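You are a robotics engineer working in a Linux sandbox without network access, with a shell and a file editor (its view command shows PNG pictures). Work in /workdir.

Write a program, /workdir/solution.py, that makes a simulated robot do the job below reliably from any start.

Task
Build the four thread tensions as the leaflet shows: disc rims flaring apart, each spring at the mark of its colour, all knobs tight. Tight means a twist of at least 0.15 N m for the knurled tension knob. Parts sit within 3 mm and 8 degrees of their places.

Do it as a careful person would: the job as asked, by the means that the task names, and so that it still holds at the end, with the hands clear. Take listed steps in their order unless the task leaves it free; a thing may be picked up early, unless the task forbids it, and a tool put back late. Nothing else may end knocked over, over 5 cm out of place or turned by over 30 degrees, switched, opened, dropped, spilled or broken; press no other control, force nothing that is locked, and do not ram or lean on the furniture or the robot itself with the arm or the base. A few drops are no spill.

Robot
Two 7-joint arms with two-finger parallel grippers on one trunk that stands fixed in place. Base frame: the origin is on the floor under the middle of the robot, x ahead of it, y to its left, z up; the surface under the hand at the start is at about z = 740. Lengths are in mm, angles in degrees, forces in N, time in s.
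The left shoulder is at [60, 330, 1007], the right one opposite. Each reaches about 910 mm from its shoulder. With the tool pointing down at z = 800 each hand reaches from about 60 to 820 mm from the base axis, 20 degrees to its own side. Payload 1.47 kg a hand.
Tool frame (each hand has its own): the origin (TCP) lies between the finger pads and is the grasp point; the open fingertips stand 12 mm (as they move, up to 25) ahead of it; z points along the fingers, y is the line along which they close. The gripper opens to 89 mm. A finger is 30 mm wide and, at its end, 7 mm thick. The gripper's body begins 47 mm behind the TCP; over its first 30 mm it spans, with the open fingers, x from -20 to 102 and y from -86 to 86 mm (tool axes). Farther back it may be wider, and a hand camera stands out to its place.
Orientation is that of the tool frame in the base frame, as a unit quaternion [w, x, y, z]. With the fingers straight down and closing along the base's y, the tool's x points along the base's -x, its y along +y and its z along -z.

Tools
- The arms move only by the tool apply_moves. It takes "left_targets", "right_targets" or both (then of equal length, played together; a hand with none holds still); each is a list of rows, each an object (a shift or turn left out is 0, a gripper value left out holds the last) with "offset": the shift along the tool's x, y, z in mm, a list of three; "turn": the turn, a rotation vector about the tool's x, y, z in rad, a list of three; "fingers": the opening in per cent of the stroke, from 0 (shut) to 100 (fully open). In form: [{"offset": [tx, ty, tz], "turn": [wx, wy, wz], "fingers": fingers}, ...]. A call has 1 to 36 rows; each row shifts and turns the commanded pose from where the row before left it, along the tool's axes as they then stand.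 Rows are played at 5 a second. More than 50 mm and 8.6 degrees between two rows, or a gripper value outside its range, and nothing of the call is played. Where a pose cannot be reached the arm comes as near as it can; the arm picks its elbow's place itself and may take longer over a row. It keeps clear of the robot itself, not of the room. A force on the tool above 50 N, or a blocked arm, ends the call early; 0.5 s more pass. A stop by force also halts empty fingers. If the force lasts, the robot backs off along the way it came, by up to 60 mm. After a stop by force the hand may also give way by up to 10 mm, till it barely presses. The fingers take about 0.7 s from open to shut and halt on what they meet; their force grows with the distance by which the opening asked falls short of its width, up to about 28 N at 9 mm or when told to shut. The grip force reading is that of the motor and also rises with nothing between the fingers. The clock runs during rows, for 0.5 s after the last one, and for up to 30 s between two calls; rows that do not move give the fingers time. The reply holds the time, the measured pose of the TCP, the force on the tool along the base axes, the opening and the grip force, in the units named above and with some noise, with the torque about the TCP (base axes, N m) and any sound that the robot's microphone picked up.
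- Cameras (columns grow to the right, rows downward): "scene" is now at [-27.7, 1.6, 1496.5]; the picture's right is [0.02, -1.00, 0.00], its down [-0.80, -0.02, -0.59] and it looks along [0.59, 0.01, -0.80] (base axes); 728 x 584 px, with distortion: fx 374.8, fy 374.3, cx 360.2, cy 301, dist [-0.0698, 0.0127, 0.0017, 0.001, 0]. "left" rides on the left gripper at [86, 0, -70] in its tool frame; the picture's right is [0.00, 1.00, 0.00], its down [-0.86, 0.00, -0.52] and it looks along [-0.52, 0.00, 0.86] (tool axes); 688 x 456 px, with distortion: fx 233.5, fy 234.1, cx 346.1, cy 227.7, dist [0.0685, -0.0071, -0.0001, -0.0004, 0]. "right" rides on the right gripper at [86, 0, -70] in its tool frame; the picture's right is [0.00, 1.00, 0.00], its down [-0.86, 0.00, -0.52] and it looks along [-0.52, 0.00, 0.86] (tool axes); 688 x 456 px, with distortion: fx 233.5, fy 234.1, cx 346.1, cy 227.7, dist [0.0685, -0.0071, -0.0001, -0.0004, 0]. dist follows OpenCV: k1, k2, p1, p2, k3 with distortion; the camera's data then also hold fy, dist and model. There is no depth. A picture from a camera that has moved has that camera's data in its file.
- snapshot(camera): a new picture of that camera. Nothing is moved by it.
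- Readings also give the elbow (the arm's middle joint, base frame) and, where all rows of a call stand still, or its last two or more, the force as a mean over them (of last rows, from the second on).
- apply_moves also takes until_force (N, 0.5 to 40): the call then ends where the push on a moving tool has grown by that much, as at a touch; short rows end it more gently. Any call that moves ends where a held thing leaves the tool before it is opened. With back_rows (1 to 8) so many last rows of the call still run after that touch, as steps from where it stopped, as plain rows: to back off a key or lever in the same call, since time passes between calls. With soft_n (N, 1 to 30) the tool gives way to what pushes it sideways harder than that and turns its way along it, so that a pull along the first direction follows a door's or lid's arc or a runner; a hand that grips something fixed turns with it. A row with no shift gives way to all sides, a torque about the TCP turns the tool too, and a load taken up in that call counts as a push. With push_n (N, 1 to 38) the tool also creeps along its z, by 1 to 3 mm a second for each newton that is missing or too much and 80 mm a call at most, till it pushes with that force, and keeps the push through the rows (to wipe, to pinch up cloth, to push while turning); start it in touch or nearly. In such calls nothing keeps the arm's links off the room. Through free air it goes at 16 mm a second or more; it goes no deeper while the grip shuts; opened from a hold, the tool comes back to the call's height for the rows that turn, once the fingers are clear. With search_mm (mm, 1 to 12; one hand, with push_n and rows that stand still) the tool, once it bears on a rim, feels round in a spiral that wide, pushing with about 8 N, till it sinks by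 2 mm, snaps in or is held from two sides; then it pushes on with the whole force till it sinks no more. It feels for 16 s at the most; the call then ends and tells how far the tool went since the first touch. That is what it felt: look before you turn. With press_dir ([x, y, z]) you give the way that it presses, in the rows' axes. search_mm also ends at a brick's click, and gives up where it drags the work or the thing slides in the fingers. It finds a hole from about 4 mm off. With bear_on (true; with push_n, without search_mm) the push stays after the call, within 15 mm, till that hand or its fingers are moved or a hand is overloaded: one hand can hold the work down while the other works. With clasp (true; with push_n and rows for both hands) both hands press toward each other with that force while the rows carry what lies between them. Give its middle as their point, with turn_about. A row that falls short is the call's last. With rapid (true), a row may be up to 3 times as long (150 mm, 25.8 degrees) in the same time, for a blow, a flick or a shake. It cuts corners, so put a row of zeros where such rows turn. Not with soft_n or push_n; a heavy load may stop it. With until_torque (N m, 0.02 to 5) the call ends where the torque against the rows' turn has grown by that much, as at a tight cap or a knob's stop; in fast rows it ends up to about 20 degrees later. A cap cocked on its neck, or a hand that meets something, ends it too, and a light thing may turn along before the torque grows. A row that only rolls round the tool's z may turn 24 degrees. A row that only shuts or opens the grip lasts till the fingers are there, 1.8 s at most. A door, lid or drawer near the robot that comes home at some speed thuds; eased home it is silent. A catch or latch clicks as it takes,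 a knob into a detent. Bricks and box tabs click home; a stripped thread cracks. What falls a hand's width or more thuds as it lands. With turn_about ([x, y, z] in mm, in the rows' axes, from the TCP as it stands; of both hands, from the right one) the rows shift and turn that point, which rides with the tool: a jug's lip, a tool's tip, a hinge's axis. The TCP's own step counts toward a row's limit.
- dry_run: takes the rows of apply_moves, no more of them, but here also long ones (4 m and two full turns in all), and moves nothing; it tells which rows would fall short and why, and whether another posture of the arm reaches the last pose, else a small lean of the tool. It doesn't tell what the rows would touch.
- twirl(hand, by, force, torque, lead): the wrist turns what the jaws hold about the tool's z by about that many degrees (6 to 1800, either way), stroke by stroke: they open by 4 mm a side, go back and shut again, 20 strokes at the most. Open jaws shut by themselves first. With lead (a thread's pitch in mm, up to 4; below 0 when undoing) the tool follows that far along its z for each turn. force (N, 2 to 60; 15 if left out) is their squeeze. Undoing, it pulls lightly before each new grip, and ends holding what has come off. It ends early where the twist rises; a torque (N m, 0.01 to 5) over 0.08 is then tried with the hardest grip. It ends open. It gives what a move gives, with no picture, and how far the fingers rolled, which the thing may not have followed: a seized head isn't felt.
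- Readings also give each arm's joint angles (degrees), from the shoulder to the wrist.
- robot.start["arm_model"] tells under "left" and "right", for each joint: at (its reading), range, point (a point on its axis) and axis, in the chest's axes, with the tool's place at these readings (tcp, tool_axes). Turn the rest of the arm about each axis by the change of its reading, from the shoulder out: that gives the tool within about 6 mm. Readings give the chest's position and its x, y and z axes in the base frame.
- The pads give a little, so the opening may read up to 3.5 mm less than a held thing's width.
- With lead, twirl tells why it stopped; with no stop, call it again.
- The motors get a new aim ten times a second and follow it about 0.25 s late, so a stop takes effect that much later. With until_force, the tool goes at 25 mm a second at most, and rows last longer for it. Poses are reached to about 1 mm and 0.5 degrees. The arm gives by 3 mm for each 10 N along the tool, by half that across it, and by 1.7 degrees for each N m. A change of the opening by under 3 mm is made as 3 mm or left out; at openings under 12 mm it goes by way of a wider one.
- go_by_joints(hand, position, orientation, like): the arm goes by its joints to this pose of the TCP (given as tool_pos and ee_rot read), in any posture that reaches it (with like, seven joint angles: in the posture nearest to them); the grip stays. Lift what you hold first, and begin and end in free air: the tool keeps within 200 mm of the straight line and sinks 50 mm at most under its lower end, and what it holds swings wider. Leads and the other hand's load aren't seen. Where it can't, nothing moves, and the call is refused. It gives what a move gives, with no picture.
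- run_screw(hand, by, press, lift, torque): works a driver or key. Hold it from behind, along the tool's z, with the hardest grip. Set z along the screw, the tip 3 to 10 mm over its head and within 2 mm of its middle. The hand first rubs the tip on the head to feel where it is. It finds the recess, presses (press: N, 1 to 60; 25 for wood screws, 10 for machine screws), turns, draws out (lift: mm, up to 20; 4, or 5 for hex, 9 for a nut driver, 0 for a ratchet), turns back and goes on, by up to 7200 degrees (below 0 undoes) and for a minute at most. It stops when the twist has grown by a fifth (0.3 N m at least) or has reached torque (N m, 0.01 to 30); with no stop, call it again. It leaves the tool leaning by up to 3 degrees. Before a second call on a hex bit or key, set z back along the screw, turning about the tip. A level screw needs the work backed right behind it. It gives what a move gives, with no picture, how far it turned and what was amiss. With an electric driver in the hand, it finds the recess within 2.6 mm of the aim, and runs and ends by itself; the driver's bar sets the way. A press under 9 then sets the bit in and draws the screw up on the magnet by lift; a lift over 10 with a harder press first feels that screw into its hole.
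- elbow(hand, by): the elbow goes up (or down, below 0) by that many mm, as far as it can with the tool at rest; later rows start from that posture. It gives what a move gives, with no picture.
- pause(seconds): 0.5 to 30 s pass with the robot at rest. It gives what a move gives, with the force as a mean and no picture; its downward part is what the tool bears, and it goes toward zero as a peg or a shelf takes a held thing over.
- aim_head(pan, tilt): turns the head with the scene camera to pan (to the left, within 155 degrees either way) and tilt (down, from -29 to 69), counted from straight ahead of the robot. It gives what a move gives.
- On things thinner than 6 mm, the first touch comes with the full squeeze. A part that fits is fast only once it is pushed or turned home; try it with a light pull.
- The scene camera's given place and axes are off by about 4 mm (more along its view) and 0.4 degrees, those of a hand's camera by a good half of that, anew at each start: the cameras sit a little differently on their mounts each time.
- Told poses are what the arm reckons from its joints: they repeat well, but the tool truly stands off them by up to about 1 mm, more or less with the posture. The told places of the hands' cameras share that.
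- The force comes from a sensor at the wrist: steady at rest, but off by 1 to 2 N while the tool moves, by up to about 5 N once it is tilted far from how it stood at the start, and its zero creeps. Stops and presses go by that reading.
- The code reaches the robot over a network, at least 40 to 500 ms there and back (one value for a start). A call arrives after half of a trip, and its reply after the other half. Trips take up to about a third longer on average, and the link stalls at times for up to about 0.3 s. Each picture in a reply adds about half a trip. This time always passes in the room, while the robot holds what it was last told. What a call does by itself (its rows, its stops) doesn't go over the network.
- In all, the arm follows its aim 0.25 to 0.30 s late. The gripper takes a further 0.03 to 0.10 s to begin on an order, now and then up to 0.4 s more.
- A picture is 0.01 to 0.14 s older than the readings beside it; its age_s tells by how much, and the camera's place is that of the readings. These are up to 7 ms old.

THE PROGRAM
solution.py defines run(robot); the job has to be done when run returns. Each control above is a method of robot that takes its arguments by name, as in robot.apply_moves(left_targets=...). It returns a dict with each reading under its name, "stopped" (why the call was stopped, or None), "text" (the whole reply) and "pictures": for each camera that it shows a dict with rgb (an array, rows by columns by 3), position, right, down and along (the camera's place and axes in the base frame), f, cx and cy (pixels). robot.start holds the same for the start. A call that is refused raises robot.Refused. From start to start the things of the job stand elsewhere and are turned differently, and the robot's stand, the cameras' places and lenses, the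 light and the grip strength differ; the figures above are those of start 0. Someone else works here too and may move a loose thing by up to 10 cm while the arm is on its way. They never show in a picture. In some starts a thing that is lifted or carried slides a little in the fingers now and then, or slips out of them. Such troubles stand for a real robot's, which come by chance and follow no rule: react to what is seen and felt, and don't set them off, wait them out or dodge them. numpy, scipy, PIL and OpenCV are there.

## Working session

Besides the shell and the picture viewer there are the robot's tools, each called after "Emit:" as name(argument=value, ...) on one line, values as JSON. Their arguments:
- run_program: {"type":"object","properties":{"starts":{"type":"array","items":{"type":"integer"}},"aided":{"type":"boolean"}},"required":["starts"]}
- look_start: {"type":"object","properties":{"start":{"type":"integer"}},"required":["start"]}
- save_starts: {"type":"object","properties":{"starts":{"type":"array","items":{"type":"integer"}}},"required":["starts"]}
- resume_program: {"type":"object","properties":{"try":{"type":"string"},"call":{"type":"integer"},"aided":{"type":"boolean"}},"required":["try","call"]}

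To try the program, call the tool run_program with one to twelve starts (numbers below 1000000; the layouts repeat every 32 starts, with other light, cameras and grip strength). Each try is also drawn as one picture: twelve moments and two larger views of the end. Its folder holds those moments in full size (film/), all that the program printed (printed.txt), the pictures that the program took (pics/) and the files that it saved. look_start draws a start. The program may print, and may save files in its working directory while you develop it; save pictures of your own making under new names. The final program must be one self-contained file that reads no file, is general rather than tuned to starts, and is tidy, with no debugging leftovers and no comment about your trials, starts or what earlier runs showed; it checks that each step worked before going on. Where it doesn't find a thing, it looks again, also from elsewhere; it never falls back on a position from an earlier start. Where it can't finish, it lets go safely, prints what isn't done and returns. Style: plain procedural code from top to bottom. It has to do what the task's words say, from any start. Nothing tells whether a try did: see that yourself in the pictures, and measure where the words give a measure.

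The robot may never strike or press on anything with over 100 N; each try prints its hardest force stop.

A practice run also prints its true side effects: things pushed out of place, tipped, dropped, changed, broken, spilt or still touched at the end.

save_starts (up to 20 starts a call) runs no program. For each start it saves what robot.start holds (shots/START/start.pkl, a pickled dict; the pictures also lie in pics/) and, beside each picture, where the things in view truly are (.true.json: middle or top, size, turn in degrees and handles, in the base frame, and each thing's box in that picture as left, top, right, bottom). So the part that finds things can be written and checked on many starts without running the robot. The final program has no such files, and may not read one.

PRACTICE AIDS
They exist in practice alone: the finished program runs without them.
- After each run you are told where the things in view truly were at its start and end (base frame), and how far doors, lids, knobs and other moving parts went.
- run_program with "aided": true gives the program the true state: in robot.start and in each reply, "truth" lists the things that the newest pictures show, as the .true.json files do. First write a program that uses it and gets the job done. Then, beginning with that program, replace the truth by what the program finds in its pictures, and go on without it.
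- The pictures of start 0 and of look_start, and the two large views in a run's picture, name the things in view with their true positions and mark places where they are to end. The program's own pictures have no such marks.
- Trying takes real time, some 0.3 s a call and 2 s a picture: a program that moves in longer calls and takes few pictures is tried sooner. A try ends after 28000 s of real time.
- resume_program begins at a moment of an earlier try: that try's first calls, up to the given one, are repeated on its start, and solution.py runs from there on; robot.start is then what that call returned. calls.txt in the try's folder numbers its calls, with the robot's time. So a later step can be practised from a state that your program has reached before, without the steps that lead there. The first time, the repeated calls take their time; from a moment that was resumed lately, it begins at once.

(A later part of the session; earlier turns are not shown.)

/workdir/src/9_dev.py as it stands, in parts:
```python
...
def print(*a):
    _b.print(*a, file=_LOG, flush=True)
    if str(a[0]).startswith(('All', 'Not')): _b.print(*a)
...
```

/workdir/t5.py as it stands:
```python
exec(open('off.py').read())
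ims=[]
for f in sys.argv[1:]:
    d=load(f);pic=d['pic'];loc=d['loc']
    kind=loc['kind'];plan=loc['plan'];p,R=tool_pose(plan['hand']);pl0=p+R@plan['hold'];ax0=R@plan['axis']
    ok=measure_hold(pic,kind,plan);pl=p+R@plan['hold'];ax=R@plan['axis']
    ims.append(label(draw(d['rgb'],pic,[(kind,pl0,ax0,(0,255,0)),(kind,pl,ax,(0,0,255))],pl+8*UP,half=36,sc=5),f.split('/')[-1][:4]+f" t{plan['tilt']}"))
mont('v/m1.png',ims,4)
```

Emit:
run_program(starts=[2,3,4,5,6,7,8,9,10,11,12,13], aided=true)

```text
start 2: the program ran to its end; ended at 1760 s after 605 calls; force stops 0; side effects: none; picture: runs/013_start2/film.png
truly, at the start (base frame, mm): spacer bush middle [337.0, 14.0, 748.0], turned -178.0 degrees; steel tension disc middle [632.0, -83.0, 778.0], turned -91.0 degrees; brass tension disc middle [696.0, -84.0, 778.0], turned -91.0 degrees; tension spring middle [695.0, 82.0, 752.0], turned 167.0 degrees; spacer bush middle [648.0, 189.0, 748.0], turned 54.0 degrees; steel tension disc middle [632.0, -147.0, 778.0], turned -91.0 degrees; brass tension disc middle [696.0, -148.0, 778.0], turned -91.0 degrees; tension spring middle [638.0, 120.0, 752.0], turned -179.0 degrees; spacer bush middle [574.0, 259.0, 748.0], turned -69.0 degrees; steel tension disc middle [631.0, -211.0, 778.0], turned -91.0 degrees; brass tension disc middle [695.0, -212.0, 778.0], turned -91.0 degrees; tension spring middle [724.0, 314.0, 752.0], turned -90.0 degrees; spacer bush middle [442.0, -127.0, 748.0], turned 27.0 degrees; steel tension disc middle [630.0, -275.0, 778.0], turned -91.0 degrees; brass tension disc middle [694.0, -276.0, 778.0], turned -91.0 degrees; tension spring middle [590.0, 220.0, 752.0], turned 9.0 degrees
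truly, at the end (base frame, mm): steel tension disc middle [540.0, 38.0, 776.0], turned -86.0 degrees; brass tension disc middle [540.0, -148.0, 780.0], turned -60.0 degrees; tension spring middle [540.0, 39.0, 794.0], turned 173.0 degrees; steel tension disc middle [540.0, -23.0, 776.0], turned -44.0 degrees; brass tension disc middle [540.0, -24.0, 780.0], turned -82.0 degrees; tension spring middle [541.0, -24.0, 794.0], turned 163.0 degrees; spacer bush middle [540.0, -148.0, 766.0], turned -60.0 degrees; steel tension disc middle [540.0, -86.0, 776.0], turned -44.0 degrees; brass tension disc middle [540.0, -86.0, 780.0], turned -89.0 degrees; tension spring middle [541.0, -86.0, 794.0], turned -115.0 degrees; steel tension disc middle [540.0, -148.0, 776.0], turned -50.0 degrees; brass tension disc middle [540.0, 39.0, 780.0], turned -107.0 degrees; tension spring middle [541.0, -148.0, 794.0], turned -11.0 degrees; knurled tension knob middle [540.0, -24.0, 816.0], turned -145.0 degrees; knurled tension knob middle [540.0, 38.0, 816.0], turned 38.0 degrees; knurled tension knob middle [540.0, -148.0, 816.0], turned 106.0 degrees
All four tensions are built.

start 3: the program ran to its end; ended at 1582 s after 526 calls; force stops 0; side effects: none; picture: runs/013_start3/film.png
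truly, at the start (base frame, mm): spacer bush middle [525.0, 182.0, 748.0], turned 88.0 degrees; steel tension disc middle [686.0, 37.0, 778.0], turned -88.0 degrees; brass tension disc middle [750.0, 40.0, 778.0], turned -88.0 degrees; tension spring middle [740.0, 105.0, 752.0], turned 99.0 degrees; spacer bush middle [512.0, -150.0, 748.0], turned 110.0 degrees; steel tension disc middle [689.0, -27.0, 778.0], turned -88.0 degrees; brass tension disc middle [752.0, -24.0, 778.0], turned -88.0 degrees; tension spring middle [684.0, 103.0, 752.0], turned 2.0 degrees; spacer bush middle [569.0, 143.0, 748.0], turned -71.0 degrees; steel tension disc middle [691.0, -90.0, 778.0], turned -88.0 degrees; brass tension disc middle [755.0, -88.0, 778.0], turned -88.0 degrees; tension spring middle [745.0, 162.0, 752.0], turned 171.0 degrees; spacer bush middle [706.0, 192.0, 748.0], turned 10.0 degrees; steel tension disc middle [693.0, -154.0, 778.0], turned -88.0 degrees; brass tension disc middle [757.0, -152.0, 778.0], turned -88.0 degrees; tension spring middle [621.0, 159.0, 752.0], turned 87.0 degrees
truly, at the end (base frame, mm): steel tension disc middle [590.0, -147.0, 776.0], turned -87.0 degrees; brass tension disc middle [591.0, -148.0, 780.0], turned -100.0 degrees; tension spring middle [590.0, 38.0, 794.0], turned 107.0 degrees; steel tension disc middle [590.0, -85.0, 776.0], turned -60.0 degrees; brass tension disc middle [590.0, -85.0, 780.0], turned -102.0 degrees; tension spring middle [591.0, -24.0, 794.0], turned 17.0 degrees; steel tension disc middle [590.0, 38.0, 776.0], turned -84.0 degrees; brass tension disc middle [590.0, -24.0, 780.0], turned -90.0 degrees; tension spring middle [591.0, -86.0, 794.0], turned 164.0 degrees; spacer bush middle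 [590.0, 38.0, 766.0], turned -28.0 degrees; steel tension disc middle [590.0, -23.0, 776.0], turned -36.0 degrees; brass tension disc middle [590.0, 38.0, 780.0], turned -111.0 degrees; tension spring middle [590.0, -148.0, 794.0], turned 50.0 degrees; knurled tension knob middle [590.0, 38.0, 816.0], turned 118.0 degrees; knurled tension knob middle [590.0, -24.0, 816.0], turned -24.0 degrees; knurled tension knob middle [590.0, -86.0, 816.0], turned -100.0 degrees
All four tensions are built.

start 4: the program crashed; ended at 331 s after 170 calls; force stops 0; side effects: tension upper0 is still touched; picture: runs/013_start4/film.png
truly, at the start (base frame, mm): spacer bush middle [721.0, 419.0, 748.0], turned -168.0 degrees; steel tension disc middle [673.0, 164.0, 778.0], turned -94.0 degrees; brass tension disc middle [737.0, 160.0, 778.0], turned -94.0 degrees; tension spring middle [667.0, 268.0, 752.0], turned -164.0 degrees; spacer bush middle [458.0, 37.0, 748.0], turned -165.0 degrees; steel tension disc middle [669.0, 100.0, 778.0], turned -94.0 degrees; brass tension disc middle [733.0, 96.0, 778.0], turned -94.0 degrees; tension spring middle [622.0, 260.0, 752.0], turned -20.0 degrees; spacer bush middle [330.0, 241.0, 748.0], turned 10.0 degrees; steel tension disc middle [665.0, 36.0, 778.0], turned -94.0 degrees; brass tension disc middle [729.0, 32.0, 778.0], turned -94.0 degrees; tension spring middle [739.0, 306.0, 752.0], turned -108.0 degrees; spacer bush middle [379.0, 159.0, 748.0], turned -91.0 degrees; steel tension disc middle [661.0, -28.0, 778.0], turned -94.0 degrees; brass tension disc middle [725.0, -32.0, 778.0], turned -94.0 degrees; tension spring middle [590.0, 307.0, 752.0], turned 36.0 degrees
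truly, at the end (base frame, mm): steel tension disc middle [540.0, 188.0, 776.0], turned -110.0 degrees; brass tension disc middle [402.0, 481.0, 976.0], turned -81.0 degrees; tension spring middle [667.0, 268.0, 752.0], turned -164.0 degrees; spacer bush middle [458.0, 37.0, 748.0], turned -165.0 degrees; steel tension disc middle [669.0, 100.0, 778.0], turned -94.0 degrees; brass tension disc middle [733.0, 96.0, 778.0], turned -94.0 degrees; tension spring middle [622.0, 260.0, 752.0], turned -20.0 degrees; spacer bush middle [330.0, 241.0, 748.0], turned 10.0 degrees; steel tension disc middle [665.0, 36.0, 778.0], turned -94.0 degrees; brass tension disc middle [729.0, 32.0, 778.0], turned -94.0 degrees; tension spring middle [739.0, 306.0, 752.0], turned -108.0 degrees; spacer bush middle [379.0, 159.0, 748.0], turned -91.0 degrees; steel tension disc middle [661.0, -28.0, 778.0], turned -94.0 degrees; brass tension disc middle [725.0, -32.0, 778.0], turned -94.0 degrees; tension spring middle [590.0, 307.0, 752.0], turned 36.0 degrees; knurled tension knob middle [586.0, -95.0, 750.0], turned 59.0 degrees
Traceback (most recent call last):
  File "solution.py", line 1116, in run
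    add_layer(index)
    ~~~~~~~~~^^^^^^^
  File "solution.py", line 1207, in add_layer
    _add(index)
    ~~~~^^^^^^^
  File "solution.py", line 1090, in add_layer
    survey()
    ~~~~~~^^
  File "solution.py", line 1153, in g
    out = f(*a, **k)
  File "solution.py", line 754, in survey
    park(hand)
    ~~~~^^^^^^
  File "solution.py", line 637, in park
    unwind(hand, *parking_pose(hand))
    ~~~~~~^^^^^^^^^^^^^^^^^^^^^^^^^^^
  File "solution.py", line 591, in unwind
    command('go_by_joints', hand=hand, position=position.tolist(), orientation=[w, x, y, z], like=like)
    ~~~~~~~^^^^^^^^^^^^^^^^^^^^^^^^^^^^^^^^^^^^^^^^^^^^^^^^^^^^^^^^^^^^^^^^^^^^^^^^^^^^^^^^^^^^^^^^^^^^
  File "solution.py", line 1153, in g
    out = f(*a, **k)
  File "solution.py", line 1153, in g
    out = f(*a, **k)
  File "solution.py", line 504, in command
    state['reply'] = getattr(state['robot'], name)(**arguments)
                     ~~~~~~~~~~~~~~~~~~~~~~~~~~~~~^^^^^^^^^^^^^
Refused: it found no way there; nothing moved

start 5: the program ran to its end; ended at 1589 s after 522 calls; force stops 0; side effects: none; picture: runs/013_start5/film.png
truly, at the start (base frame, mm): spacer bush middle [419.0, -119.0, 748.0], turned 156.0 degrees; steel tension disc middle [657.0, -18.0, 778.0], turned -92.0 degrees; brass tension disc middle [721.0, -19.0, 778.0], turned -92.0 degrees; tension spring middle [632.0, 102.0, 752.0], turned -117.0 degrees; spacer bush middle [678.0, 90.0, 748.0], turned 2.0 degrees; steel tension disc middle [655.0, -82.0, 778.0], turned -92.0 degrees; brass tension disc middle [719.0, -83.0, 778.0], turned -92.0 degrees; tension spring middle [639.0, 152.0, 752.0], turned -60.0 degrees; spacer bush middle [598.0, 233.0, 748.0], turned -152.0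 degrees; steel tension disc middle [654.0, -146.0, 778.0], turned -92.0 degrees; brass tension disc middle [718.0, -147.0, 778.0], turned -92.0 degrees; tension spring middle [714.0, 207.0, 752.0], turned -110.0 degrees; spacer bush middle [688.0, 283.0, 748.0], turned 63.0 degrees; steel tension disc middle [652.0, -210.0, 778.0], turned -92.0 degrees; brass tension disc middle [716.0, -211.0, 778.0], turned -92.0 degrees; tension spring middle [476.0, 266.0, 752.0], turned 138.0 degrees
truly, at the end (base frame, mm): spacer bush middle [540.0, 38.0, 766.0], turned 163.0 degrees; steel tension disc middle [540.0, 38.0, 776.0], turned -87.0 degrees; brass tension disc middle [541.0, 38.0, 780.0], turned -78.0 degrees; tension spring middle [539.0, 39.0, 794.0], turned -119.0 degrees; steel tension disc middle [540.0, -85.0, 776.0], turned -80.0 degrees; brass tension disc middle [540.0, -86.0, 780.0], turned -66.0 degrees; tension spring middle [540.0, -24.0, 794.0], turned -82.0 degrees; steel tension disc middle [540.0, -148.0, 776.0], turned -86.0 degrees; brass tension disc middle [540.0, -148.0, 780.0], turned -99.0 degrees; tension spring middle [541.0, -87.0, 794.0], turned -127.0 degrees; spacer bush middle [540.0, -148.0, 766.0], turned 37.0 degrees; steel tension disc middle [540.0, -24.0, 776.0], turned -35.0 degrees; brass tension disc middle [540.0, -24.0, 780.0], turned -82.0 degrees; tension spring middle [541.0, -148.0, 794.0], turned 84.0 degrees; knurled tension knob middle [540.0, 38.0, 816.0], turned 67.0 degrees; knurled tension knob middle [540.0, -86.0, 816.0], turned -23.0 degrees
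All four tensions are built.

start 6: the program ran to its end; ended at 1659 s after 537 calls; force stops 0; side effects: none; picture: runs/013_start6/film.png
truly, at the start (base frame, mm): spacer bush middle [637.0, 162.0, 748.0], turned 63.0 degrees; steel tension disc middle [642.0, -5.0, 778.0], turned -93.0 degrees; brass tension disc middle [705.0, -8.0, 778.0], turned -93.0 degrees; tension spring middle [726.0, 76.0, 752.0], turned 45.0 degrees; spacer bush middle [509.0, 105.0, 748.0], turned 28.0 degrees; steel tension disc middle [638.0, -69.0, 778.0], turned -93.0 degrees; brass tension disc middle [702.0, -72.0, 778.0], turned -93.0 degrees; tension spring middle [566.0, 97.0, 752.0], turned -169.0 degrees; spacer bush middle [434.0, 29.0, 748.0], turned -176.0 degrees; steel tension disc middle [635.0, -133.0, 778.0], turned -93.0 degrees; brass tension disc middle [699.0, -136.0, 778.0], turned -93.0 degrees; tension spring middle [677.0, 152.0, 752.0], turned -86.0 degrees; spacer bush middle [411.0, -64.0, 748.0], turned -162.0 degrees; steel tension disc middle [631.0, -197.0, 778.0], turned -93.0 degrees; brass tension disc middle [695.0, -200.0, 778.0], turned -93.0 degrees; tension spring middle [531.0, 154.0, 752.0], turned -19.0 degrees
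truly, at the end (base frame, mm): spacer bush middle [521.0, -173.0, 766.0], turned 48.0 degrees; steel tension disc middle [539.0, -12.0, 776.0], turned -83.0 degrees; brass tension disc middle [539.0, -12.0, 780.0], turned -83.0 degrees; tension spring middle [541.0, -13.0, 794.0], turned 45.0 degrees; steel tension disc middle [540.0, -198.0, 760.0], turned -74.0 degrees; brass tension disc middle [540.0, -198.0, 764.0], turned -37.0 degrees; tension spring middle [541.0, -74.0, 794.0], turned 149.0 degrees; spacer bush middle [514.0, -105.0, 766.0], turned 179.0 degrees; steel tension disc middle [541.0, -136.0, 760.0], turned -57.0 degrees; brass tension disc middle [541.0, -136.0, 764.0], turned -102.0 degrees; tension spring middle [540.0, -135.0, 778.0], turned -104.0 degrees; spacer bush middle [540.0, -12.0, 766.0], turned -146.0 degrees; steel tension disc middle [540.0, -74.0, 776.0], turned -39.0 degrees; brass tension disc middle [540.0, -74.0, 780.0], turned -72.0 degrees; tension spring middle [540.0, -198.0, 778.0], turned -58.0 degrees; knurled tension knob middle [540.0, -136.0, 816.0], turned -17.0 degrees
Not done [582] 2 0 the bush is not seated
Not done [633] 3 0 the bush is not seated
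All four tensions are built.

start 7: the program ran to its end; ended at 1780 s after 600 calls; force stops 0; side effects: none; picture: runs/013_start7/film.png
truly, at the start (base frame, mm): spacer bush middle [392.0, 201.0, 748.0], turned -89.0 degrees; steel tension disc middle [715.0, 88.0, 778.0], turned -91.0 degrees; brass tension disc middle [779.0, 87.0, 778.0], turned -91.0 degrees; tension spring middle [796.0, 155.0, 752.0], turned 167.0 degrees; spacer bush middle [675.0, 187.0, 748.0], turned 13.0 degrees; steel tension disc middle [714.0, 24.0, 778.0], turned -91.0 degrees; brass tension disc middle [778.0, 23.0, 778.0], turned -91.0 degrees; tension spring middle [610.0, 195.0, 752.0], turned 17.0 degrees; spacer bush middle [568.0, 265.0, 748.0], turned -53.0 degrees; steel tension disc middle [713.0, -40.0, 778.0], turned -91.0 degrees; brass tension disc middle [777.0, -41.0, 778.0], turned -91.0 degrees; tension spring middle [782.0, 279.0, 752.0], turned -134.0 degrees; spacer bush middle [648.0, 96.0, 748.0], turned 98.0 degrees; steel tension disc middle [712.0, -104.0, 778.0], turned -91.0 degrees; brass tension disc middle [776.0, -105.0, 778.0], turned -91.0 degrees; tension spring middle [584.0, 304.0, 752.0], turned -96.0 degrees
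truly, at the end (base frame, mm): spacer bush middle [590.0, 26.0, 766.0], turned -148.0 degrees; steel tension disc middle [590.0, 88.0, 776.0], turned -95.0 degrees; brass tension disc middle [590.0, -98.0, 764.0], turned -59.0 degrees; tension spring middle [589.0, 88.0, 794.0], turned 170.0 degrees; spacer bush middle [590.0, 88.0, 766.0], turned -11.0 degrees; steel tension disc middle [590.0, 26.0, 776.0], turned -58.0 degrees; brass tension disc middle [590.0, -36.0, 780.0], turned -107.0 degrees; tension spring middle [591.0, 26.0, 794.0], turned 32.0 degrees; steel tension disc middle [590.0, -98.0, 760.0], turned -58.0 degrees; brass tension disc middle [590.0, 26.0, 780.0], turned -105.0 degrees; tension spring middle [591.0, -36.0, 794.0], turned -148.0 degrees; spacer bush middle [648.0, 96.0, 748.0], turned 98.0 degrees; steel tension disc middle [591.0, -36.0, 776.0], turned -52.0 degrees; brass tension disc middle [590.0, 88.0, 780.0], turned -110.0 degrees; tension spring middle [590.0, -99.0, 778.0], turned -147.0 degrees; knurled tension knob middle [590.0, 88.0, 816.0], turned -27.0 degrees
Not done [217] 0 2 the brass is not seated
Not done [748] 3 0 no bush could be put on the blue stud
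Not done [929] 1 2 the brass is not seated
Not done [1572] 2 4 the knob is not seated
All four tensions are built.

start 8: the program ran to its end; ended at 1846 s after 687 calls; force stops 0; side effects: none; picture: runs/013_start8/film.png
truly, at the start (base frame, mm): spacer bush middle [722.0, 227.0, 748.0], turned -76.0 degrees; steel tension disc middle [655.0, 65.0, 778.0], turned -86.0 degrees; brass tension disc middle [719.0, 69.0, 778.0], turned -86.0 degrees; tension spring middle [710.0, 186.0, 752.0], turned 151.0 degrees; spacer bush middle [494.0, 215.0, 748.0], turned 107.0 degrees; steel tension disc middle [660.0, 1.0, 778.0], turned -86.0 degrees; brass tension disc middle [724.0, 6.0, 778.0], turned -86.0 degrees; tension spring middle [561.0, 190.0, 752.0], turned -60.0 degrees; spacer bush middle [421.0, -2.0, 748.0], turned 92.0 degrees; steel tension disc middle [665.0, -63.0, 778.0], turned -86.0 degrees; brass tension disc middle [729.0, -58.0, 778.0], turned -86.0 degrees; tension spring middle [612.0, 283.0, 752.0], turned 140.0 degrees; spacer bush middle [459.0, 45.0, 748.0], turned -11.0 degrees; steel tension disc middle [670.0, -127.0, 778.0], turned -86.0 degrees; brass tension disc middle [734.0, -122.0, 778.0], turned -86.0 degrees; tension spring middle [488.0, 174.0, 752.0], turned -95.0 degrees
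truly, at the end (base frame, mm): steel tension disc middle [540.0, 88.0, 776.0], turned -78.0 degrees; brass tension disc middle [540.0, 88.0, 780.0], turned -89.0 degrees; tension spring middle [540.0, 89.0, 794.0], turned 157.0 degrees; steel tension disc middle [540.0, -98.0, 776.0], turned -83.0 degrees; brass tension disc middle [540.0, -36.0, 780.0], turned -44.0 degrees; tension spring middle [540.0, 25.0, 794.0], turned -46.0 degrees; steel tension disc middle [540.0, -36.0, 776.0], turned -45.0 degrees; brass tension disc middle [540.0, -98.0, 780.0], turned -94.0 degrees; tension spring middle [541.0, -37.0, 794.0], turned 123.0 degrees; spacer bush middle [540.0, -98.0, 766.0], turned -1.0 degrees; steel tension disc middle [540.0, 26.0, 776.0], turned -47.0 degrees; brass tension disc middle [540.0, 26.0, 780.0], turned -93.0 degrees; tension spring middle [539.0, -98.0, 794.0], turned -138.0 degrees; knurled tension knob middle [540.0, 26.0, 816.0], turned -38.0 degrees; knurled tension knob middle [540.0, 88.0, 816.0], turned -61.0 degrees; knurled tension knob middle [540.0, -98.0, 816.0], turned 156.0 degrees
Not done [961] 1 2 the brass is not seated
Not done [1089] 3 2 the brass is not seated
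Not done [1416] 1 4 the knob is not seated
All four tensions are built.

start 9: the program ran to its end; ended at 1769 s after 537 calls; force stops 0; side effects: none; picture: runs/013_start9/film.png
truly, at the start (base frame, mm): spacer bush middle [709.0, 257.0, 748.0], turned -106.0 degrees; steel tension disc middle [633.0, -21.0, 778.0], turned -87.0 degrees; brass tension disc middle [697.0, -18.0, 778.0], turned -87.0 degrees; tension spring middle [630.0, 114.0, 752.0], turned -118.0 degrees; spacer bush middle [448.0, -37.0, 748.0], turned -42.0 degrees; steel tension disc middle [636.0, -85.0, 778.0], turned -87.0 degrees; brass tension disc middle [700.0, -82.0, 778.0], turned -87.0 degrees; tension spring middle [513.0, 157.0, 752.0], turned -45.0 degrees; spacer bush middle [577.0, 122.0, 748.0], turned -50.0 degrees; steel tension disc middle [638.0, -149.0, 778.0], turned -87.0 degrees; brass tension disc middle [702.0, -146.0, 778.0], turned -87.0 degrees; tension spring middle [645.0, 196.0, 752.0], turned -128.0 degrees; spacer bush middle [785.0, 198.0, 748.0], turned 133.0 degrees; steel tension disc middle [641.0, -213.0, 778.0], turned -87.0 degrees; brass tension disc middle [705.0, -210.0, 778.0], turned -87.0 degrees; tension spring middle [686.0, 103.0, 752.0], turned 146.0 degrees
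truly, at the end (base frame, mm): spacer bush middle [540.0, -198.0, 766.0], turned -118.0 degrees; steel tension disc middle [540.0, -198.0, 776.0], turned -82.0 degrees; brass tension disc middle [540.0, -198.0, 780.0], turned -99.0 degrees; tension spring middle [540.0, -11.0, 794.0], turned -136.0 degrees; spacer bush middle [540.0, -12.0, 766.0], turned -34.0 degrees; steel tension disc middle [540.0, -136.0, 776.0], turned -56.0 degrees; brass tension disc middle [541.0, -136.0, 780.0], turned -40.0 degrees; tension spring middle [541.0, -73.0, 794.0], turned -81.0 degrees; spacer bush middle [539.0, -74.0, 766.0], turned -33.0 degrees; steel tension disc middle [540.0, -12.0, 776.0], turned -80.0 degrees; brass tension disc middle [540.0, -74.0, 780.0], turned -87.0 degrees; tension spring middle [541.0, -136.0, 794.0], turned -146.0 degrees; spacer bush middle [540.0, -136.0, 766.0], turned 79.0 degrees; steel tension disc middle [540.0, -74.0, 776.0], turned -44.0 degrees; brass tension disc middle [540.0, -12.0, 780.0], turned -80.0 degrees; tension spring middle [541.0, -198.0, 794.0], turned 149.0 degrees
All four tensions are built.

start 10: the program ran to its end; ended at 1879 s after 631 calls; force stops 0; side effects: none; picture: runs/013_start10/film.png
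truly, at the start (base frame, mm): spacer bush middle [677.0, 212.0, 748.0], turned -87.0 degrees; steel tension disc middle [671.0, 91.0, 778.0], turned -95.0 degrees; brass tension disc middle [735.0, 86.0, 778.0], turned -95.0 degrees; tension spring middle [679.0, 262.0, 752.0], turned -41.0 degrees; spacer bush middle [417.0, -99.0, 748.0], turned 89.0 degrees; steel tension disc middle [666.0, 27.0, 778.0], turned -95.0 degrees; brass tension disc middle [730.0, 22.0, 778.0], turned -95.0 degrees; tension spring middle [658.0, 158.0, 752.0], turned 91.0 degrees; spacer bush middle [629.0, 275.0, 748.0], turned 39.0 degrees; steel tension disc middle [661.0, -36.0, 778.0], turned -95.0 degrees; brass tension disc middle [725.0, -42.0, 778.0], turned -95.0 degrees; tension spring middle [733.0, 305.0, 752.0], turned 166.0 degrees; spacer bush middle [612.0, 190.0, 748.0], turned -131.0 degrees; steel tension disc middle [656.0, -100.0, 778.0], turned -95.0 degrees; brass tension disc middle [719.0, -105.0, 778.0], turned -95.0 degrees; tension spring middle [713.0, 210.0, 752.0], turned 52.0 degrees
truly, at the end (base frame, mm): steel tension disc middle [540.0, 88.0, 776.0], turned -103.0 degrees; brass tension disc middle [540.0, 88.0, 780.0], turned -114.0 degrees; tension spring middle [541.0, 88.0, 794.0], turned -46.0 degrees; spacer bush middle [540.0, 88.0, 766.0], turned 97.0 degrees; steel tension disc middle [540.0, 26.0, 776.0], turned -77.0 degrees; brass tension disc middle [540.0, -98.0, 780.0], turned -116.0 degrees; tension spring middle [541.0, 26.0, 794.0], turned 103.0 degrees; steel tension disc middle [540.0, -98.0, 776.0], turned -71.0 degrees; brass tension disc middle [540.0, -36.0, 780.0], turned -106.0 degrees; tension spring middle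 [540.0, -35.0, 794.0], turned 146.0 degrees; spacer bush middle [540.0, 26.0, 766.0], turned -167.0 degrees; steel tension disc middle [540.0, -36.0, 776.0], turned -56.0 degrees; brass tension disc middle [540.0, 27.0, 780.0], turned -94.0 degrees; tension spring middle [541.0, -98.0, 794.0], turned 34.0 degrees; knurled tension knob middle [540.0, 88.0, 816.0], turned 146.0 degrees; knurled tension knob middle [540.0, -98.0, 816.0], turned 88.0 degrees
All four tensions are built.

start 11: the program ran to its end; ended at 1834 s after 529 calls; force stops 0; side effects: none; picture: runs/013_start11/film.png
truly, at the start (base frame, mm): spacer bush middle [341.0, 31.0, 748.0], turned -26.0 degrees; steel tension disc middle [700.0, -71.0, 778.0], turned -95.0 degrees; brass tension disc middle [764.0, -76.0, 778.0], turned -95.0 degrees; tension spring middle [721.0, 15.0, 752.0], turned 29.0 degrees; spacer bush middle [728.0, 223.0, 748.0], turned -172.0 degrees; steel tension disc middle [695.0, -135.0, 778.0], turned -95.0 degrees; brass tension disc middle [759.0, -140.0, 778.0], turned -95.0 degrees; tension spring middle [696.0, 114.0, 752.0], turned 152.0 degrees; spacer bush middle [648.0, 25.0, 748.0], turned 55.0 degrees; steel tension disc middle [689.0, -199.0, 778.0], turned -95.0 degrees; brass tension disc middle [753.0, -204.0, 778.0], turned -95.0 degrees; tension spring middle [834.0, 159.0, 752.0], turned -170.0 degrees; spacer bush middle [774.0, -6.0, 748.0], turned -170.0 degrees; steel tension disc middle [684.0, -262.0, 778.0], turned -95.0 degrees; brass tension disc middle [748.0, -268.0, 778.0], turned -95.0 degrees; tension spring middle [592.0, 106.0, 752.0], turned 137.0 degrees
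truly, at the end (base frame, mm): steel tension disc middle [590.0, -62.0, 776.0], turned -99.0 degrees; brass tension disc middle [590.0, -248.0, 780.0], turned -107.0 degrees; tension spring middle [591.0, -62.0, 794.0], turned 13.0 degrees; brass tension disc middle [590.0, -185.0, 780.0], turned -93.0 degrees; tension spring middle [591.0, -123.0, 794.0], turned 174.0 degrees; spacer bush middle [590.0, -62.0, 766.0], turned 79.0 degrees; steel tension disc middle [590.0, -124.0, 776.0], turned -51.0 degrees; brass tension disc middle [590.0, -123.0, 780.0], turned -79.0 degrees; tension spring middle [590.0, -187.0, 794.0], turned 173.0 degrees; steel tension disc middle [590.0, -247.0, 776.0], turned -48.0 degrees; brass tension disc middle [590.0, -62.0, 780.0], turned -92.0 degrees; tension spring middle [591.0, -249.0, 794.0], turned 112.0 degrees; knurled tension knob middle [590.0, -62.0, 816.0], turned 40.0 degrees; knurled tension knob middle [590.0, -124.0, 816.0], turned -167.0 degrees; knurled tension knob middle [590.0, -248.0, 816.0], turned 20.0 degrees; knurled tension knob middle [590.0, -186.0, 816.0], turned 180.0 degrees
All four tensions are built.

start 12: the program crashed; ended at 580 s after 257 calls; force stops 0; side effects: tension bush2 is still touched; picture: runs/013_start12/film.png
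truly, at the start (base frame, mm): spacer bush middle [507.0, 242.0, 748.0], turned -2.0 degrees; steel tension disc middle [670.0, 139.0, 778.0], turned -92.0 degrees; brass tension disc middle [734.0, 137.0, 778.0], turned -92.0 degrees; tension spring middle [563.0, 280.0, 752.0], turned -161.0 degrees; spacer bush middle [603.0, 60.0, 748.0], turned 55.0 degrees; steel tension disc middle [668.0, 75.0, 778.0], turned -92.0 degrees; brass tension disc middle [732.0, 73.0, 778.0], turned -92.0 degrees; tension spring middle [682.0, 230.0, 752.0], turned -86.0 degrees; spacer bush middle [438.0, 374.0, 748.0], turned 83.0 degrees; steel tension disc middle [665.0, 11.0, 778.0], turned -92.0 degrees; brass tension disc middle [729.0, 9.0, 778.0], turned -92.0 degrees; tension spring middle [680.0, 410.0, 752.0], turned 147.0 degrees; spacer bush middle [425.0, 128.0, 748.0], turned -9.0 degrees; steel tension disc middle [663.0, -53.0, 778.0], turned -92.0 degrees; brass tension disc middle [727.0, -55.0, 778.0], turned -92.0 degrees; tension spring middle [426.0, 247.0, 752.0], turned 96.0 degrees
truly, at the end (base frame, mm): steel tension disc middle [540.0, 138.0, 776.0], turned -103.0 degrees; brass tension disc middle [734.0, 137.0, 778.0], turned -92.0 degrees; tension spring middle [541.0, 138.0, 794.0], turned -162.0 degrees; spacer bush middle [603.0, 60.0, 748.0], turned 55.0 degrees; steel tension disc middle [668.0, 75.0, 778.0], turned -92.0 degrees; brass tension disc middle [540.0, 138.0, 780.0], turned -79.0 degrees; tension spring middle [682.0, 230.0, 752.0], turned -86.0 degrees; spacer bush middle [392.0, -479.0, 968.0], turned 25.0 degrees; steel tension disc middle [665.0, 11.0, 778.0], turned -92.0 degrees; brass tension disc middle [729.0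, 9.0, 778.0], turned -92.0 degrees; tension spring middle [680.0, 410.0, 752.0], turned 147.0 degrees; spacer bush middle [540.0, 76.0, 766.0], turned -35.0 degrees; steel tension disc middle [663.0, -53.0, 778.0], turned -92.0 degrees; brass tension disc middle [727.0, -55.0, 778.0], turned -92.0 degrees; tension spring middle [426.0, 247.0, 752.0], turned 96.0 degrees; knurled tension knob middle [540.0, 138.0, 816.0], turned -76.0 degrees
Traceback (most recent call last):
  File "solution.py", line 1116, in run
    add_layer(index)
    ~~~~~~~~~^^^^^^^
  File "solution.py", line 1207, in add_layer
    _add(index)
    ~~~~^^^^^^^
  File "solution.py", line 1090, in add_layer
    survey()
    ~~~~~~^^
  File "solution.py", line 1153, in g
    out = f(*a, **k)
  File "solution.py", line 754, in survey
    park(hand)
    ~~~~^^^^^^
  File "solution.py", line 637, in park
    unwind(hand, *parking_pose(hand))
    ~~~~~~^^^^^^^^^^^^^^^^^^^^^^^^^^^
  File "solution.py", line 591, in unwind
    command('go_by_joints', hand=hand, position=position.tolist(), orientation=[w, x, y, z], like=like)
    ~~~~~~~^^^^^^^^^^^^^^^^^^^^^^^^^^^^^^^^^^^^^^^^^^^^^^^^^^^^^^^^^^^^^^^^^^^^^^^^^^^^^^^^^^^^^^^^^^^^
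  File "solution.py", line 1153, in g
    out = f(*a, **k)
  File "solution.py", line 1153, in g
    out = f(*a, **k)
  File "solution.py", line 504, in command
    state['reply'] = getattr(state['robot'], name)(**arguments)
                     ~~~~~~~~~~~~~~~~~~~~~~~~~~~~~^^^^^^^^^^^^^
Refused: it found no way there; nothing moved

start 13: the program ran to its end; ended at 1979 s after 640 calls; force stops 0; side effects: none; picture: runs/013_start13/film.png
truly, at the start (base frame, mm): spacer bush middle [530.0, 169.0, 748.0], turned 155.0 degrees; steel tension disc middle [704.0, -17.0, 778.0], turned -90.0 degrees; brass tension disc middle [768.0, -17.0, 778.0], turned -90.0 degrees; tension spring middle [614.0, 213.0, 752.0], turned 107.0 degrees; spacer bush middle [488.0, 194.0, 748.0], turned 130.0 degrees; steel tension disc middle [705.0, -81.0, 778.0], turned -90.0 degrees; brass tension disc middle [769.0, -81.0, 778.0], turned -90.0 degrees; tension spring middle [751.0, 62.0, 752.0], turned -9.0 degrees; spacer bush middle [497.0, 10.0, 748.0], turned 56.0 degrees; steel tension disc middle [705.0, -145.0, 778.0], turned -90.0 degrees; brass tension disc middle [769.0, -145.0, 778.0], turned -90.0 degrees; tension spring middle [783.0, 133.0, 752.0], turned -140.0 degrees; spacer bush middle [496.0, 111.0, 748.0], turned 9.0 degrees; steel tension disc middle [706.0, -209.0, 778.0], turned -90.0 degrees; brass tension disc middle [770.0, -209.0, 778.0], turned -90.0 degrees; tension spring middle [575.0, 131.0, 752.0], turned -64.0 degrees
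truly, at the end (base frame, mm): steel tension disc middle [590.0, 38.0, 760.0], turned -79.0 degrees; brass tension disc middle [590.0, -148.0, 780.0], turned -71.0 degrees; tension spring middle [590.0, 38.0, 778.0], turned 112.0 degrees; steel tension disc middle [590.0, -148.0, 776.0], turned -57.0 degrees; brass tension disc middle [590.0, -86.0, 780.0], turned -95.0 degrees; tension spring middle [590.0, -23.0, 794.0], turned 4.0 degrees; spacer bush middle [248.0, 507.0, 748.0], turned 110.0 degrees; steel tension disc middle [591.0, -24.0, 776.0], turned -34.0 degrees; brass tension disc middle [590.0, -24.0, 780.0], turned -84.0 degrees; tension spring middle [591.0, -86.0, 794.0], turned -148.0 degrees; spacer bush middle [590.0, -24.0, 766.0], turned 34.0 degrees; steel tension disc middle [590.0, -86.0, 776.0], turned -95.0 degrees; brass tension disc middle [590.0, 38.0, 764.0], turned -98.0 degrees; tension spring middle [590.0, -148.0, 794.0], turned -68.0 degrees; knurled tension knob middle [590.0, -86.0, 816.0], turned 16.0 degrees; knurled tension knob middle [590.0, 38.0, 816.0], turned -17.0 degrees
Not done [238] 0 0 the bush would not go on
All four tensions are built.
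```

```bash
cd /workdir; for s in 2 3 4 5 6 7 8 9 10 11 12 13; do f=runs/013_start$s/log.txt; echo "== $s: holds $(grep -c '  hold' $f) closeF $(grep -c 'close.*False' $f) takeF $(grep -c 'take False' $f) surveys $(grep -c ' survey' $f) off $(grep -c '    off' $f)"; grep -e 'held thing' -e SOUND $f | cut -c1-150; done; echo; grep -B14 -A3 -m1 'thread False' runs/013_start13/log.txt | cut -c1-200
```

```text
== 2: holds 30 closeF 1 takeF 2 surveys 1 off 0
== 3: holds 23 closeF 3 takeF 3 surveys 1 off 0
== 4: holds 10 closeF 0 takeF 0 surveys 1 off 0
== 5: holds 23 closeF 0 takeF 0 surveys 1 off 0
== 6: holds 23 closeF 1 takeF 1 surveys 1 off 11
== 7: holds 29 closeF 8 takeF 8 surveys 6 off 0
== 8: holds 40 closeF 3 takeF 3 surveys 1 off 0
== 9: holds 24 closeF 0 takeF 0 surveys 1 off 3
== 10: holds 36 closeF 0 takeF 0 surveys 1 off 0
== 11: holds 23 closeF 0 takeF 0 surveys 1 off 0
== 12: holds 14 closeF 0 takeF 0 surveys 1 off 0
== 13: holds 37 closeF 0 takeF 0 surveys 2 off 0
    SOUND ['heard: thud']

  refit [0.38, -1.0, 0.3, 0.02]
    stop apply_moves 2.5 stopped in row 10 (left hand): the force [580.8, 45.2, 846.4] [-0.2, 0.7, 0.1]
  hold p024_thread_on_bush True [-14.1, -0.1, 28.1] lean 0.4 gap 19.9 ('err', [-0.4, 0.4, 0.2], 'tilt', 12)
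  refit [0.09, -0.83, 0.36, 0.02]
    stop apply_moves 2.5 stopped in row 8 (left hand): the force  [581.4, 43.3, 848.1] [0.2, 0.2, 0.6]
  hold p025_thread_on_bush True [-14.0, -0.2, 28.1] lean 0.5 gap 19.9 ('err', [-0.5, -0.4, -0.3], 'tilt', 12)
  refit [0.31, -1.04, 0.44, -0.01]
    stop apply_moves 2.5 stopped in row 8 (left hand): the force  [583.4, 45.2, 848.3] [-0.1, 0.1, 0.6]
  hold p026_thread_on_bush True [-13.9, -0.4, 28.3] lean 0.3 gap 19.9 ('err', [0.3, -0.6, -0.3], 'tilt', 12)
  refit [0.38, -0.96, 0.61, -0.01]
    stop apply_moves 2.5 stopped in row 6 (left hand): the force  [584.8, 41.4, 849.0] [0.4, 0.5, 0.4]
  hold p027_thread_on_bush True [-14.1, -0.1, 28.1] lean 0.3 gap 19.9 ('err', [-1.0, 0.3, -0.2], 'tilt', 12)
  refit [0.12, -0.79, 0.58, -0.0]
    stop apply_moves 2.5 stopped in row 20 (left hand): the force [580.9, 45.5, 837.7] [1.1, 0.0, -0.6]
  thread False [588.1, 38.6, 841.6] [0.0, 0.2, 0.2]
[238] survey [-5.4, -0.7, 0.5] knob(500,-200)0.75 knob(556,-305)0.70 knob(424,-202)0.69 knob(616,-253)0.66 brass(769,-210)0.77 brass(766,-145)0.76 brass(765,-81)0.71 brass(765,-17)0.69 steel(705,-16)0
Not done [238] 0 0 the bush would not go on
[238] == choose steel 0 ([705.0, -16.5, 776.0], 'left', 'tilt', 24, 'cost', 2.2, 'yaws', [-28.0, -29.0], 'lift', 0.0, 0)
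```

```bash
cd /workdir && tail -32 runs/013_start4/log.txt | cut -c1-170; echo; tail -14 runs/013_start12/log.txt | cut -c1-170; echo;  grep -B8 'Not done' runs/013_start6/log.txt | cut -c1-170
```

```text
  hold p024_thread_on_steel True [-1.0, 0.5, 15.1] lean 1.7 gap 33.1 ('err', [-0.7, -0.1, 0.2], 'tilt', 0)
  refit [0.32, -0.18, 0.85, -0.04]
  thread True [540.2, 188.2, 806.1] [-1.3, -0.3, 0.1]
  seated p025_is_seated_steel True ([540.0, 188.0, 776.0], 0)
[171] == choose brass 0 ([738.0, 161.0, 776.0], 'left', 'tilt', 34, 'cost', 3.6, 'yaws', [-14.0, 14.0], 'lift', 15.6, 0)
  close p026_close_look_brass True [736.2, 159.1, 776.0] ('err', [-0.8, -0.9], 'tilt', 0)
  take True (33.1, [-0.6, 0.3, 14.8], [26.0, 30.0, -12.0, 104.0, 18.0, 13.0, -13.0])
  hold p027_thread_on_brass True [-0.6, 0.2, 14.8] lean 2.5 gap 33.1 ('err', [-0.7, -0.2, 0.5], 'tilt', 1)
  refit [0.32, -0.69, 1.64, -0.11]
    stop apply_moves 2.5 stopped in row 12 (left hand): the force [532.6, 185.6, 829.1] [-1.4, 0.6, 0.7]
  hold p028_thread_on_brass True [0.1, 0.2, 15.2] lean 1.9 gap 33.1 ('err', [-0.1, -0.4, 0.6], 'tilt', 1)
  refit [0.55, -0.55, 1.24, -0.1]
    stop apply_moves 2.5 stopped in row 18 (left hand): the force [532.5, 186.5, 823.0] [-1.6, 0.4, 0.5]
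  hold p029_thread_on_brass True [-0.3, 0.2, 15.0] lean 2.3 gap 33.1 ('err', [-0.3, -0.8, 0.0], 'tilt', 1)
  refit [0.5, -0.72, 1.21, -0.12]
    stop apply_moves 2.5 stopped in row 9 (left hand): the force  [533.6, 186.4, 830.0] [-1.8, 1.0, 1.9]
  hold p030_thread_on_brass True [-0.4, 0.1, 14.9] lean 2.9 gap 33.1 ('err', [-0.2, -0.3, 0.0], 'tilt', 1)
  refit [0.31, -0.64, 1.28, -0.11]
    stop apply_moves 2.5 stopped in row 17 (left hand): the force [530.6, 185.1, 824.4] [-0.5, 1.4, 0.2]
  hold p031_thread_on_brass True [-0.2, 0.2, 15.1] lean 0.6 gap 33.1 ('err', [0.1, -0.5, -0.3], 'tilt', 3)
  refit [0.37, -0.71, 1.31, -0.13]
    stop apply_moves 2.5 stopped in row 11 (left hand): the force [530.9, 184.9, 828.4] [-1.4, 0.7, 0.7]
  hold p032_thread_on_brass True [-0.2, 0.1, 15.0] lean 1.0 gap 33.1 ('err', [-0.7, -0.5, 0.7], 'tilt', 3)
  refit [0.24, -0.59, 1.24, -0.12]
    stop apply_moves 2.5 stopped in row 12 (left hand): the force [532.2, 187.1, 829.3] [-1.5, 0.4, 1.2]
  hold p033_thread_on_brass True [-0.1, 0.3, 15.1] lean 3.2 gap 33.1 ('err', [-0.3, -0.4, 0.0], 'tilt', 0)
  refit [0.46, -0.71, 1.39, -0.09]
    stop apply_moves 2.5 stopped in row 10 (left hand): the force [533.7, 186.0, 830.0] [-1.5, 0.4, 1.1]
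  hold p034_thread_on_brass True [0.0, -0.1, 15.2] lean 0.8 gap 33.1 ('err', [-0.4, -0.0, 0.0], 'tilt', 3)
  refit [0.52, -0.43, 1.38, -0.12]
    stop apply_moves 2.5 stopped in row 13 (left hand): the force [529.7, 185.1, 828.2] [-0.9, 1.1, 1.3]
  thread False [538.1, 187.2, 841.7] [-1.3, 0.6, 0.6]

    stop apply_moves 2.5 stopped in row 10 (right hand): the forc [530.1, 7.6, 846.6] [-0.3, -1.0, -0.6]
  hold p042_thread_on_bush True [-14.2, -0.8, 27.3] lean 0.2 gap 20.0 ('err', [-1.1, -0.4, -0.2], 'tilt', 13)
  refit [-0.24, 0.16, -0.03, 0.01]
    stop apply_moves 2.5 stopped in row 9 (right hand): the force [532.1, 6.6, 847.5] [0.3, -0.2, -0.2]
  hold p043_thread_on_bush True [-14.2, -0.7, 27.4] lean 0.2 gap 20.0 ('err', [-1.2, -0.8, -0.4], 'tilt', 13)
  refit [-0.24, 0.2, 0.04, 0.0]
    stop apply_moves 2.5 stopped in row 10 (right hand): the forc [531.6, 8.9, 847.7] [0.5, -0.7, -0.1]
  hold p044_thread_on_bush True [-14.1, -0.8, 27.4] lean 0.7 gap 20.0 ('err', [-1.2, -0.5, -0.6], 'tilt', 12)
  refit [-0.19, 0.33, 0.09, 0.02]
    stop apply_moves 2.5 stopped in row 8 (right hand): the force [533.2, 9.2, 848.1] [-0.1, -0.6, -0.1]
  hold p045_thread_on_bush True [-14.2, -0.6, 27.3] lean 0.5 gap 20.0 ('err', [-1.3, -0.8, 0.1], 'tilt', 13)
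  refit [-0.44, 0.15, 0.02, 0.01]
    stop apply_moves 2.5 stopped in row 19 (right hand): the forc [530.0, 6.5, 838.3] [1.1, 0.2, -0.7]
  thread False [537.7, 12.6, 841.5] [-0.1, -0.3, -0.9]

  refit [0.33, 0.39, 0.58, -0.02]
    off left [542.7, -138.6, 870.0] [-31.7, 31.3, 0.9] [-6.6, -6.6, -0.2] stretch 629.0 [175.0, -68.0, -97.0, 85.0, -70.0, 82.0, 33.0] ['left hand out of reach, approache
    off left [542.7, -138.6, 858.0] [-30.1, 30.9, 12.0] [-6.2, -6.5, 0.1] stretch 626.0 [176.0, -76.0, -89.0, 83.0, -78.0, 89.0, 35.0] ['left hand out of reach, approache
    off left [542.7, -138.6, 852.0] [-27.2, 32.2, 16.0] [-6.2, -6.1, 0.1] stretch 626.0 [176.0, -75.0, -90.0, 83.0, -77.0, 88.0, 34.0] []
  thread True [514.3, -105.3, 804.7] [-0.1, -0.2, 0.0]
    stop apply_moves 4 stopped in row 12 (left hand): the force [514.1, -104.8, 789.4] [0.3, -0.4, 0.4]
    off left [510.2, -108.2, 860.0] [3.6, 3.2, -0.5] [-0.3, -0.0, 0.6] stretch 545.0 [175.0, -75.0, -92.0, 84.0, -76.0, 86.0, 35.0] []
  seated p043_is_seated_bush False ([514.0, -105.0, 766.0], 0)
Not done [582] 2 0 the bush is not seated
--
  take True (19.6, [-8.8, 0.3, 30.7], [128.0, -80.0, -83.0, 113.0, -96.0, 76.0, 48.0])
  hold p045_thread_on_bush True [-8.9, 0.0, 30.6] lean 1.1 gap 19.6 ('err', [-0.9, 0.5, 0.4], 'tilt', 0)
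  refit [0.51, 0.47, 0.25, -0.03]
    off left [535.9, -195.1, 871.8] [-36.1, 23.9, 0.0] [-0.3, -0.1, -0.3] stretch 546.0 [175.0, -78.0, -89.0, 96.0, -99.0, 77.0, 60.0] ['left hand out of reach, approache
    off left [535.9, -195.1, 859.8] [-36.2, 23.8, 12.0] [-0.3, -0.1, -0.3] stretch 544.0 [175.0, -78.0, -89.0, 96.0, -99.0, 77.0, 60.0] ['left hand out of reach, approach
    off left [535.9, -195.1, 853.8] [-14.0, 27.0, 14.5] [-1.2, -0.1, 1.8] stretch 544.0 [175.0, -81.0, -88.0, 93.0, -101.0, 77.0, 60.0] []
  thread True [526.1, -171.2, 805.7] [-0.2, -0.4, -0.5]
  seated p046_is_seated_bush False ([524.0, -177.0, 766.0], 0)
Not done [633] 3 0 the bush is not seated
```

```bash
cd /workdir && grep -h -e '== choose' -e 'take True' -e '    J ' runs/013_start6/log.txt | cut -c1-150 | head -24; tail -4 runs/013_start4/calls.txt | cut -c1-300; grep -h 'take True' runs/013_start*/log.txt | python3 -c "
import sys,numpy as np
J=np.array([eval(l.split('True')[1])[2] for l in sys.stdin]);print(len(J),np.percentile(abs(J),[50,75,90,95,100],axis=0))"; grep -c '    J ' runs/013_start*/log.txt | tr '\n' ' '; grep -h -A14 -m1 'choose bush 0' runs/013_start13/log.txt | cut -c1-150
```

```text
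    J right [-8.6, -20.3, -13.6, 132.9, -5.0, 67.0, -19.5]
    J left [-8.6, -20.3, -13.5, 132.9, -5.1, 67.0, -19.4]
[67] == choose bush 0 ([410.0, -65.0, 740.0], 'left', 'tilt', 24, 'cost', 1.4, 'yaws', [-48.0, -36.0], 'lift', 0.0, 0)
  take True (20.0, [-8.6, 0.2, 30.8], [69.0, 4.0, -20.0, 136.0, 5.0, 17.0, -3.0])
[152] == choose steel 0 ([640.5, -4.5, 776.0], 'left', 'tilt', 24, 'cost', 2.2, 'yaws', [-30.0, -21.0], 'lift', 0.0, 0)
  take True (33.6, [-0.6, 0.1, 15.7], [50.0, 30.0, -23.0, 101.0, 22.0, 28.0, -14.0])
[190] == choose brass 0 ([703.5, -8.0, 776.0], 'left', 'tilt', 34, 'cost', 3.4, 'yaws', [-28.0, -21.0], 'lift', 15.6, 0)
  take True (33.6, [-1.4, 0.3, 14.5], [42.0, 36.0, -15.0, 95.0, 24.0, 17.0, -17.0])
[228] == choose yellow 0 ([519.0, 250.0, 740.0], 'right', 'tilt', 24, 'cost', 0.2, 'yaws', [52.0, 19.0], 'lift', 0.0, 0)
[242] == choose yellow 0 ([725.5, 77.0, 740.0], 'left', 'tilt', 24, 'cost', 0.2, 'yaws', [-21.0, -21.0], 'lift', 0.0, 0)
  take True (14.8, [-8.3, -0.1, 30.6], [161.0, -50.0, -125.0, 86.0, -57.0, 45.0, 31.0])
[292] == choose knob 0 ([462.5, -353.5, 740.0], 'right', 'tilt', 0, 'cost', 0.2, 'yaws', [-3.0, 19.0], 'lift', 0.0, 0)
  take True (27.6, [0.2, 0.2, 31.2], [-5.0, -7.0, 1.0, 138.0, 0.0, 49.0, -0.0])
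[496] == choose bush 1 ([507.0, 104.0, 740.0], 'right', 'tilt', 24, 'cost', 3.0, 'yaws', [44.0, 58.0], 'lift', 17.6, 1)
  take True (20.0, [-8.2, -0.3, 29.8], [32.0, 20.0, 12.0, 114.0, -10.0, 22.0, 7.0])
[533] == choose bush 2 ([433.0, 28.5, 740.0], 'left', 'tilt', 12, 'cost', 2.5, 'yaws', [-39.0, -44.0], 'lift', 0.0, 2)
  take True (20.0, [-3.8, 0.1, 29.7], [131.0, -26.0, -89.0, 132.0, -40.0, 42.0, 29.0])
[589] == choose bush 3 ([636.5, 162.5, 740.0], 'left', 'tilt', 24, 'cost', 2.7, 'yaws', [-16.0, -33.0], 'lift', 13.2, 3)
  take True (19.6, [-8.8, 0.3, 30.7], [128.0, -80.0, -83.0, 113.0, -96.0, 76.0, 48.0])
[641] == choose steel 1 ([630.5, -195.0, 776.0], 'right', 'tilt', 24, 'cost', 3.9, 'yaws', [13.0, 58.0], 'lift', 17.2, 1)
  take True (33.6, [-0.8, 0.0, 15.1], [-1.0, 14.0, 14.0, 123.0, -8.0, 19.0, 6.0])
[679] == choose steel 2 ([633.5, -132.0, 776.0], 'right', 'tilt', 24, 'cost', 3.7, 'yaws', [19.0, 52.0], 'lift', 17.2, 2)
  take True (33.6, [-1.2, 0.3, 15.9], [10.0, 17.0, 9.0, 118.0, -6.0, 21.0, 4.0])
[717] == choose steel 3 ([637.5, -68.5, 776.0], 'left', 'tilt', 24, 'cost', 3.1, 'yaws', [-35.0, -18.0], 'lift', 8.0, 3)
166 325.7 s apply_moves
167 326.0 s snapshot
168 327.8 s apply_moves
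169 330.6 s apply_moves
209 [[ 28.   29.   16.  103.   14.   29.    9. ]
 [ 46.   38.   26.  121.   25.   43.   18. ]
 [ 84.2  47.   50.2 136.   41.2  53.2  34.4]
 [124.8  50.   91.6 141.6  53.6  62.   46.8]
 [172.   83.  126.  155.   98.   76.   91. ]]
runs/013_start10/log.txt:2 runs/013_start11/log.txt:3 runs/013_start12/log.txt:2 runs/013_start13/log.txt:2 runs/013_start2/log.txt:2 runs/013_start3/log.txt:2 runs/013_start4/log.txt:2 runs/013_start5/log.txt:3 runs/013_start6/log.txt:3 runs/013_start7/log.txt:2 runs/013_start8/log.txt:3 runs/013_start9/log.txt:3 [80] == choose bush 0 ([495.0, 10.0, 740.0], 'left', 'tilt', 34, 'cost', 1.3, 'yaws', [-36.0, -44.0], 'lift', 0.0, 0)
  close p019_close_look_bush True [497.2, 9.1, 740.0] ('err', [0.2, -0.9], 'tilt', 0)
  take True (19.9, [-11.5, 0.4, 30.1], [71.0, 7.0, -30.0, 140.0, 26.0, 1.0, -20.0])
  hold p020_thread_on_bush True [-11.6, -0.3, 30.0] lean 1.5 gap 19.9 ('err', [-0.2, -1.0, 0.1], 'tilt', 0)
  refit [-0.23, -0.68, 0.25, -0.06]
    stop apply_moves 2.5 stopped in row 11 (left hand): the force [585.2, 40.9, 847.5] [0.3, 0.5, 0.3]
  hold p021_thread_on_bush True [-14.0, -0.5, 28.2] lean 12.2 gap 19.9 ('err', [-0.4, 0.3, 0.3], 'tilt', 1)
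  refit [-0.24, -0.72, 0.14, -0.07]
    stop apply_moves 2.5 stopped in row 7 (left hand): the force  [582.2, 43.8, 848.0] [0.5, 0.4, 0.3]
  hold p022_thread_on_bush True [-14.0, -0.2, 28.2] lean 0.4 gap 19.9 ('err', [-0.5, 0.2, -0.0], 'tilt', 12)
  refit [0.21, -0.82, 0.42, -0.01]
    stop apply_moves 2.5 stopped in row 8 (left hand): the force  [583.3, 43.3, 848.6] [0.3, 0.5, 0.4]
  hold p023_thread_on_bush True [-13.8, -0.3, 28.4] lean 0.4 gap 19.9 ('err', [0.0, -0.1, 0.2], 'tilt', 12)
  refit [0.38, -1.0, 0.3, 0.02]
    stop apply_moves 2.5 stopped in row 10 (left hand): the force [580.8, 45.2, 846.4] [-0.2, 0.7, 0.1]
```

```bash
cd /workdir && python3 t5.py runs/013_start13/p02[0-3]*thread*.png runs/013_start12/p0{38,39,40,41}*thread*.png
```

```text
(no output)
```

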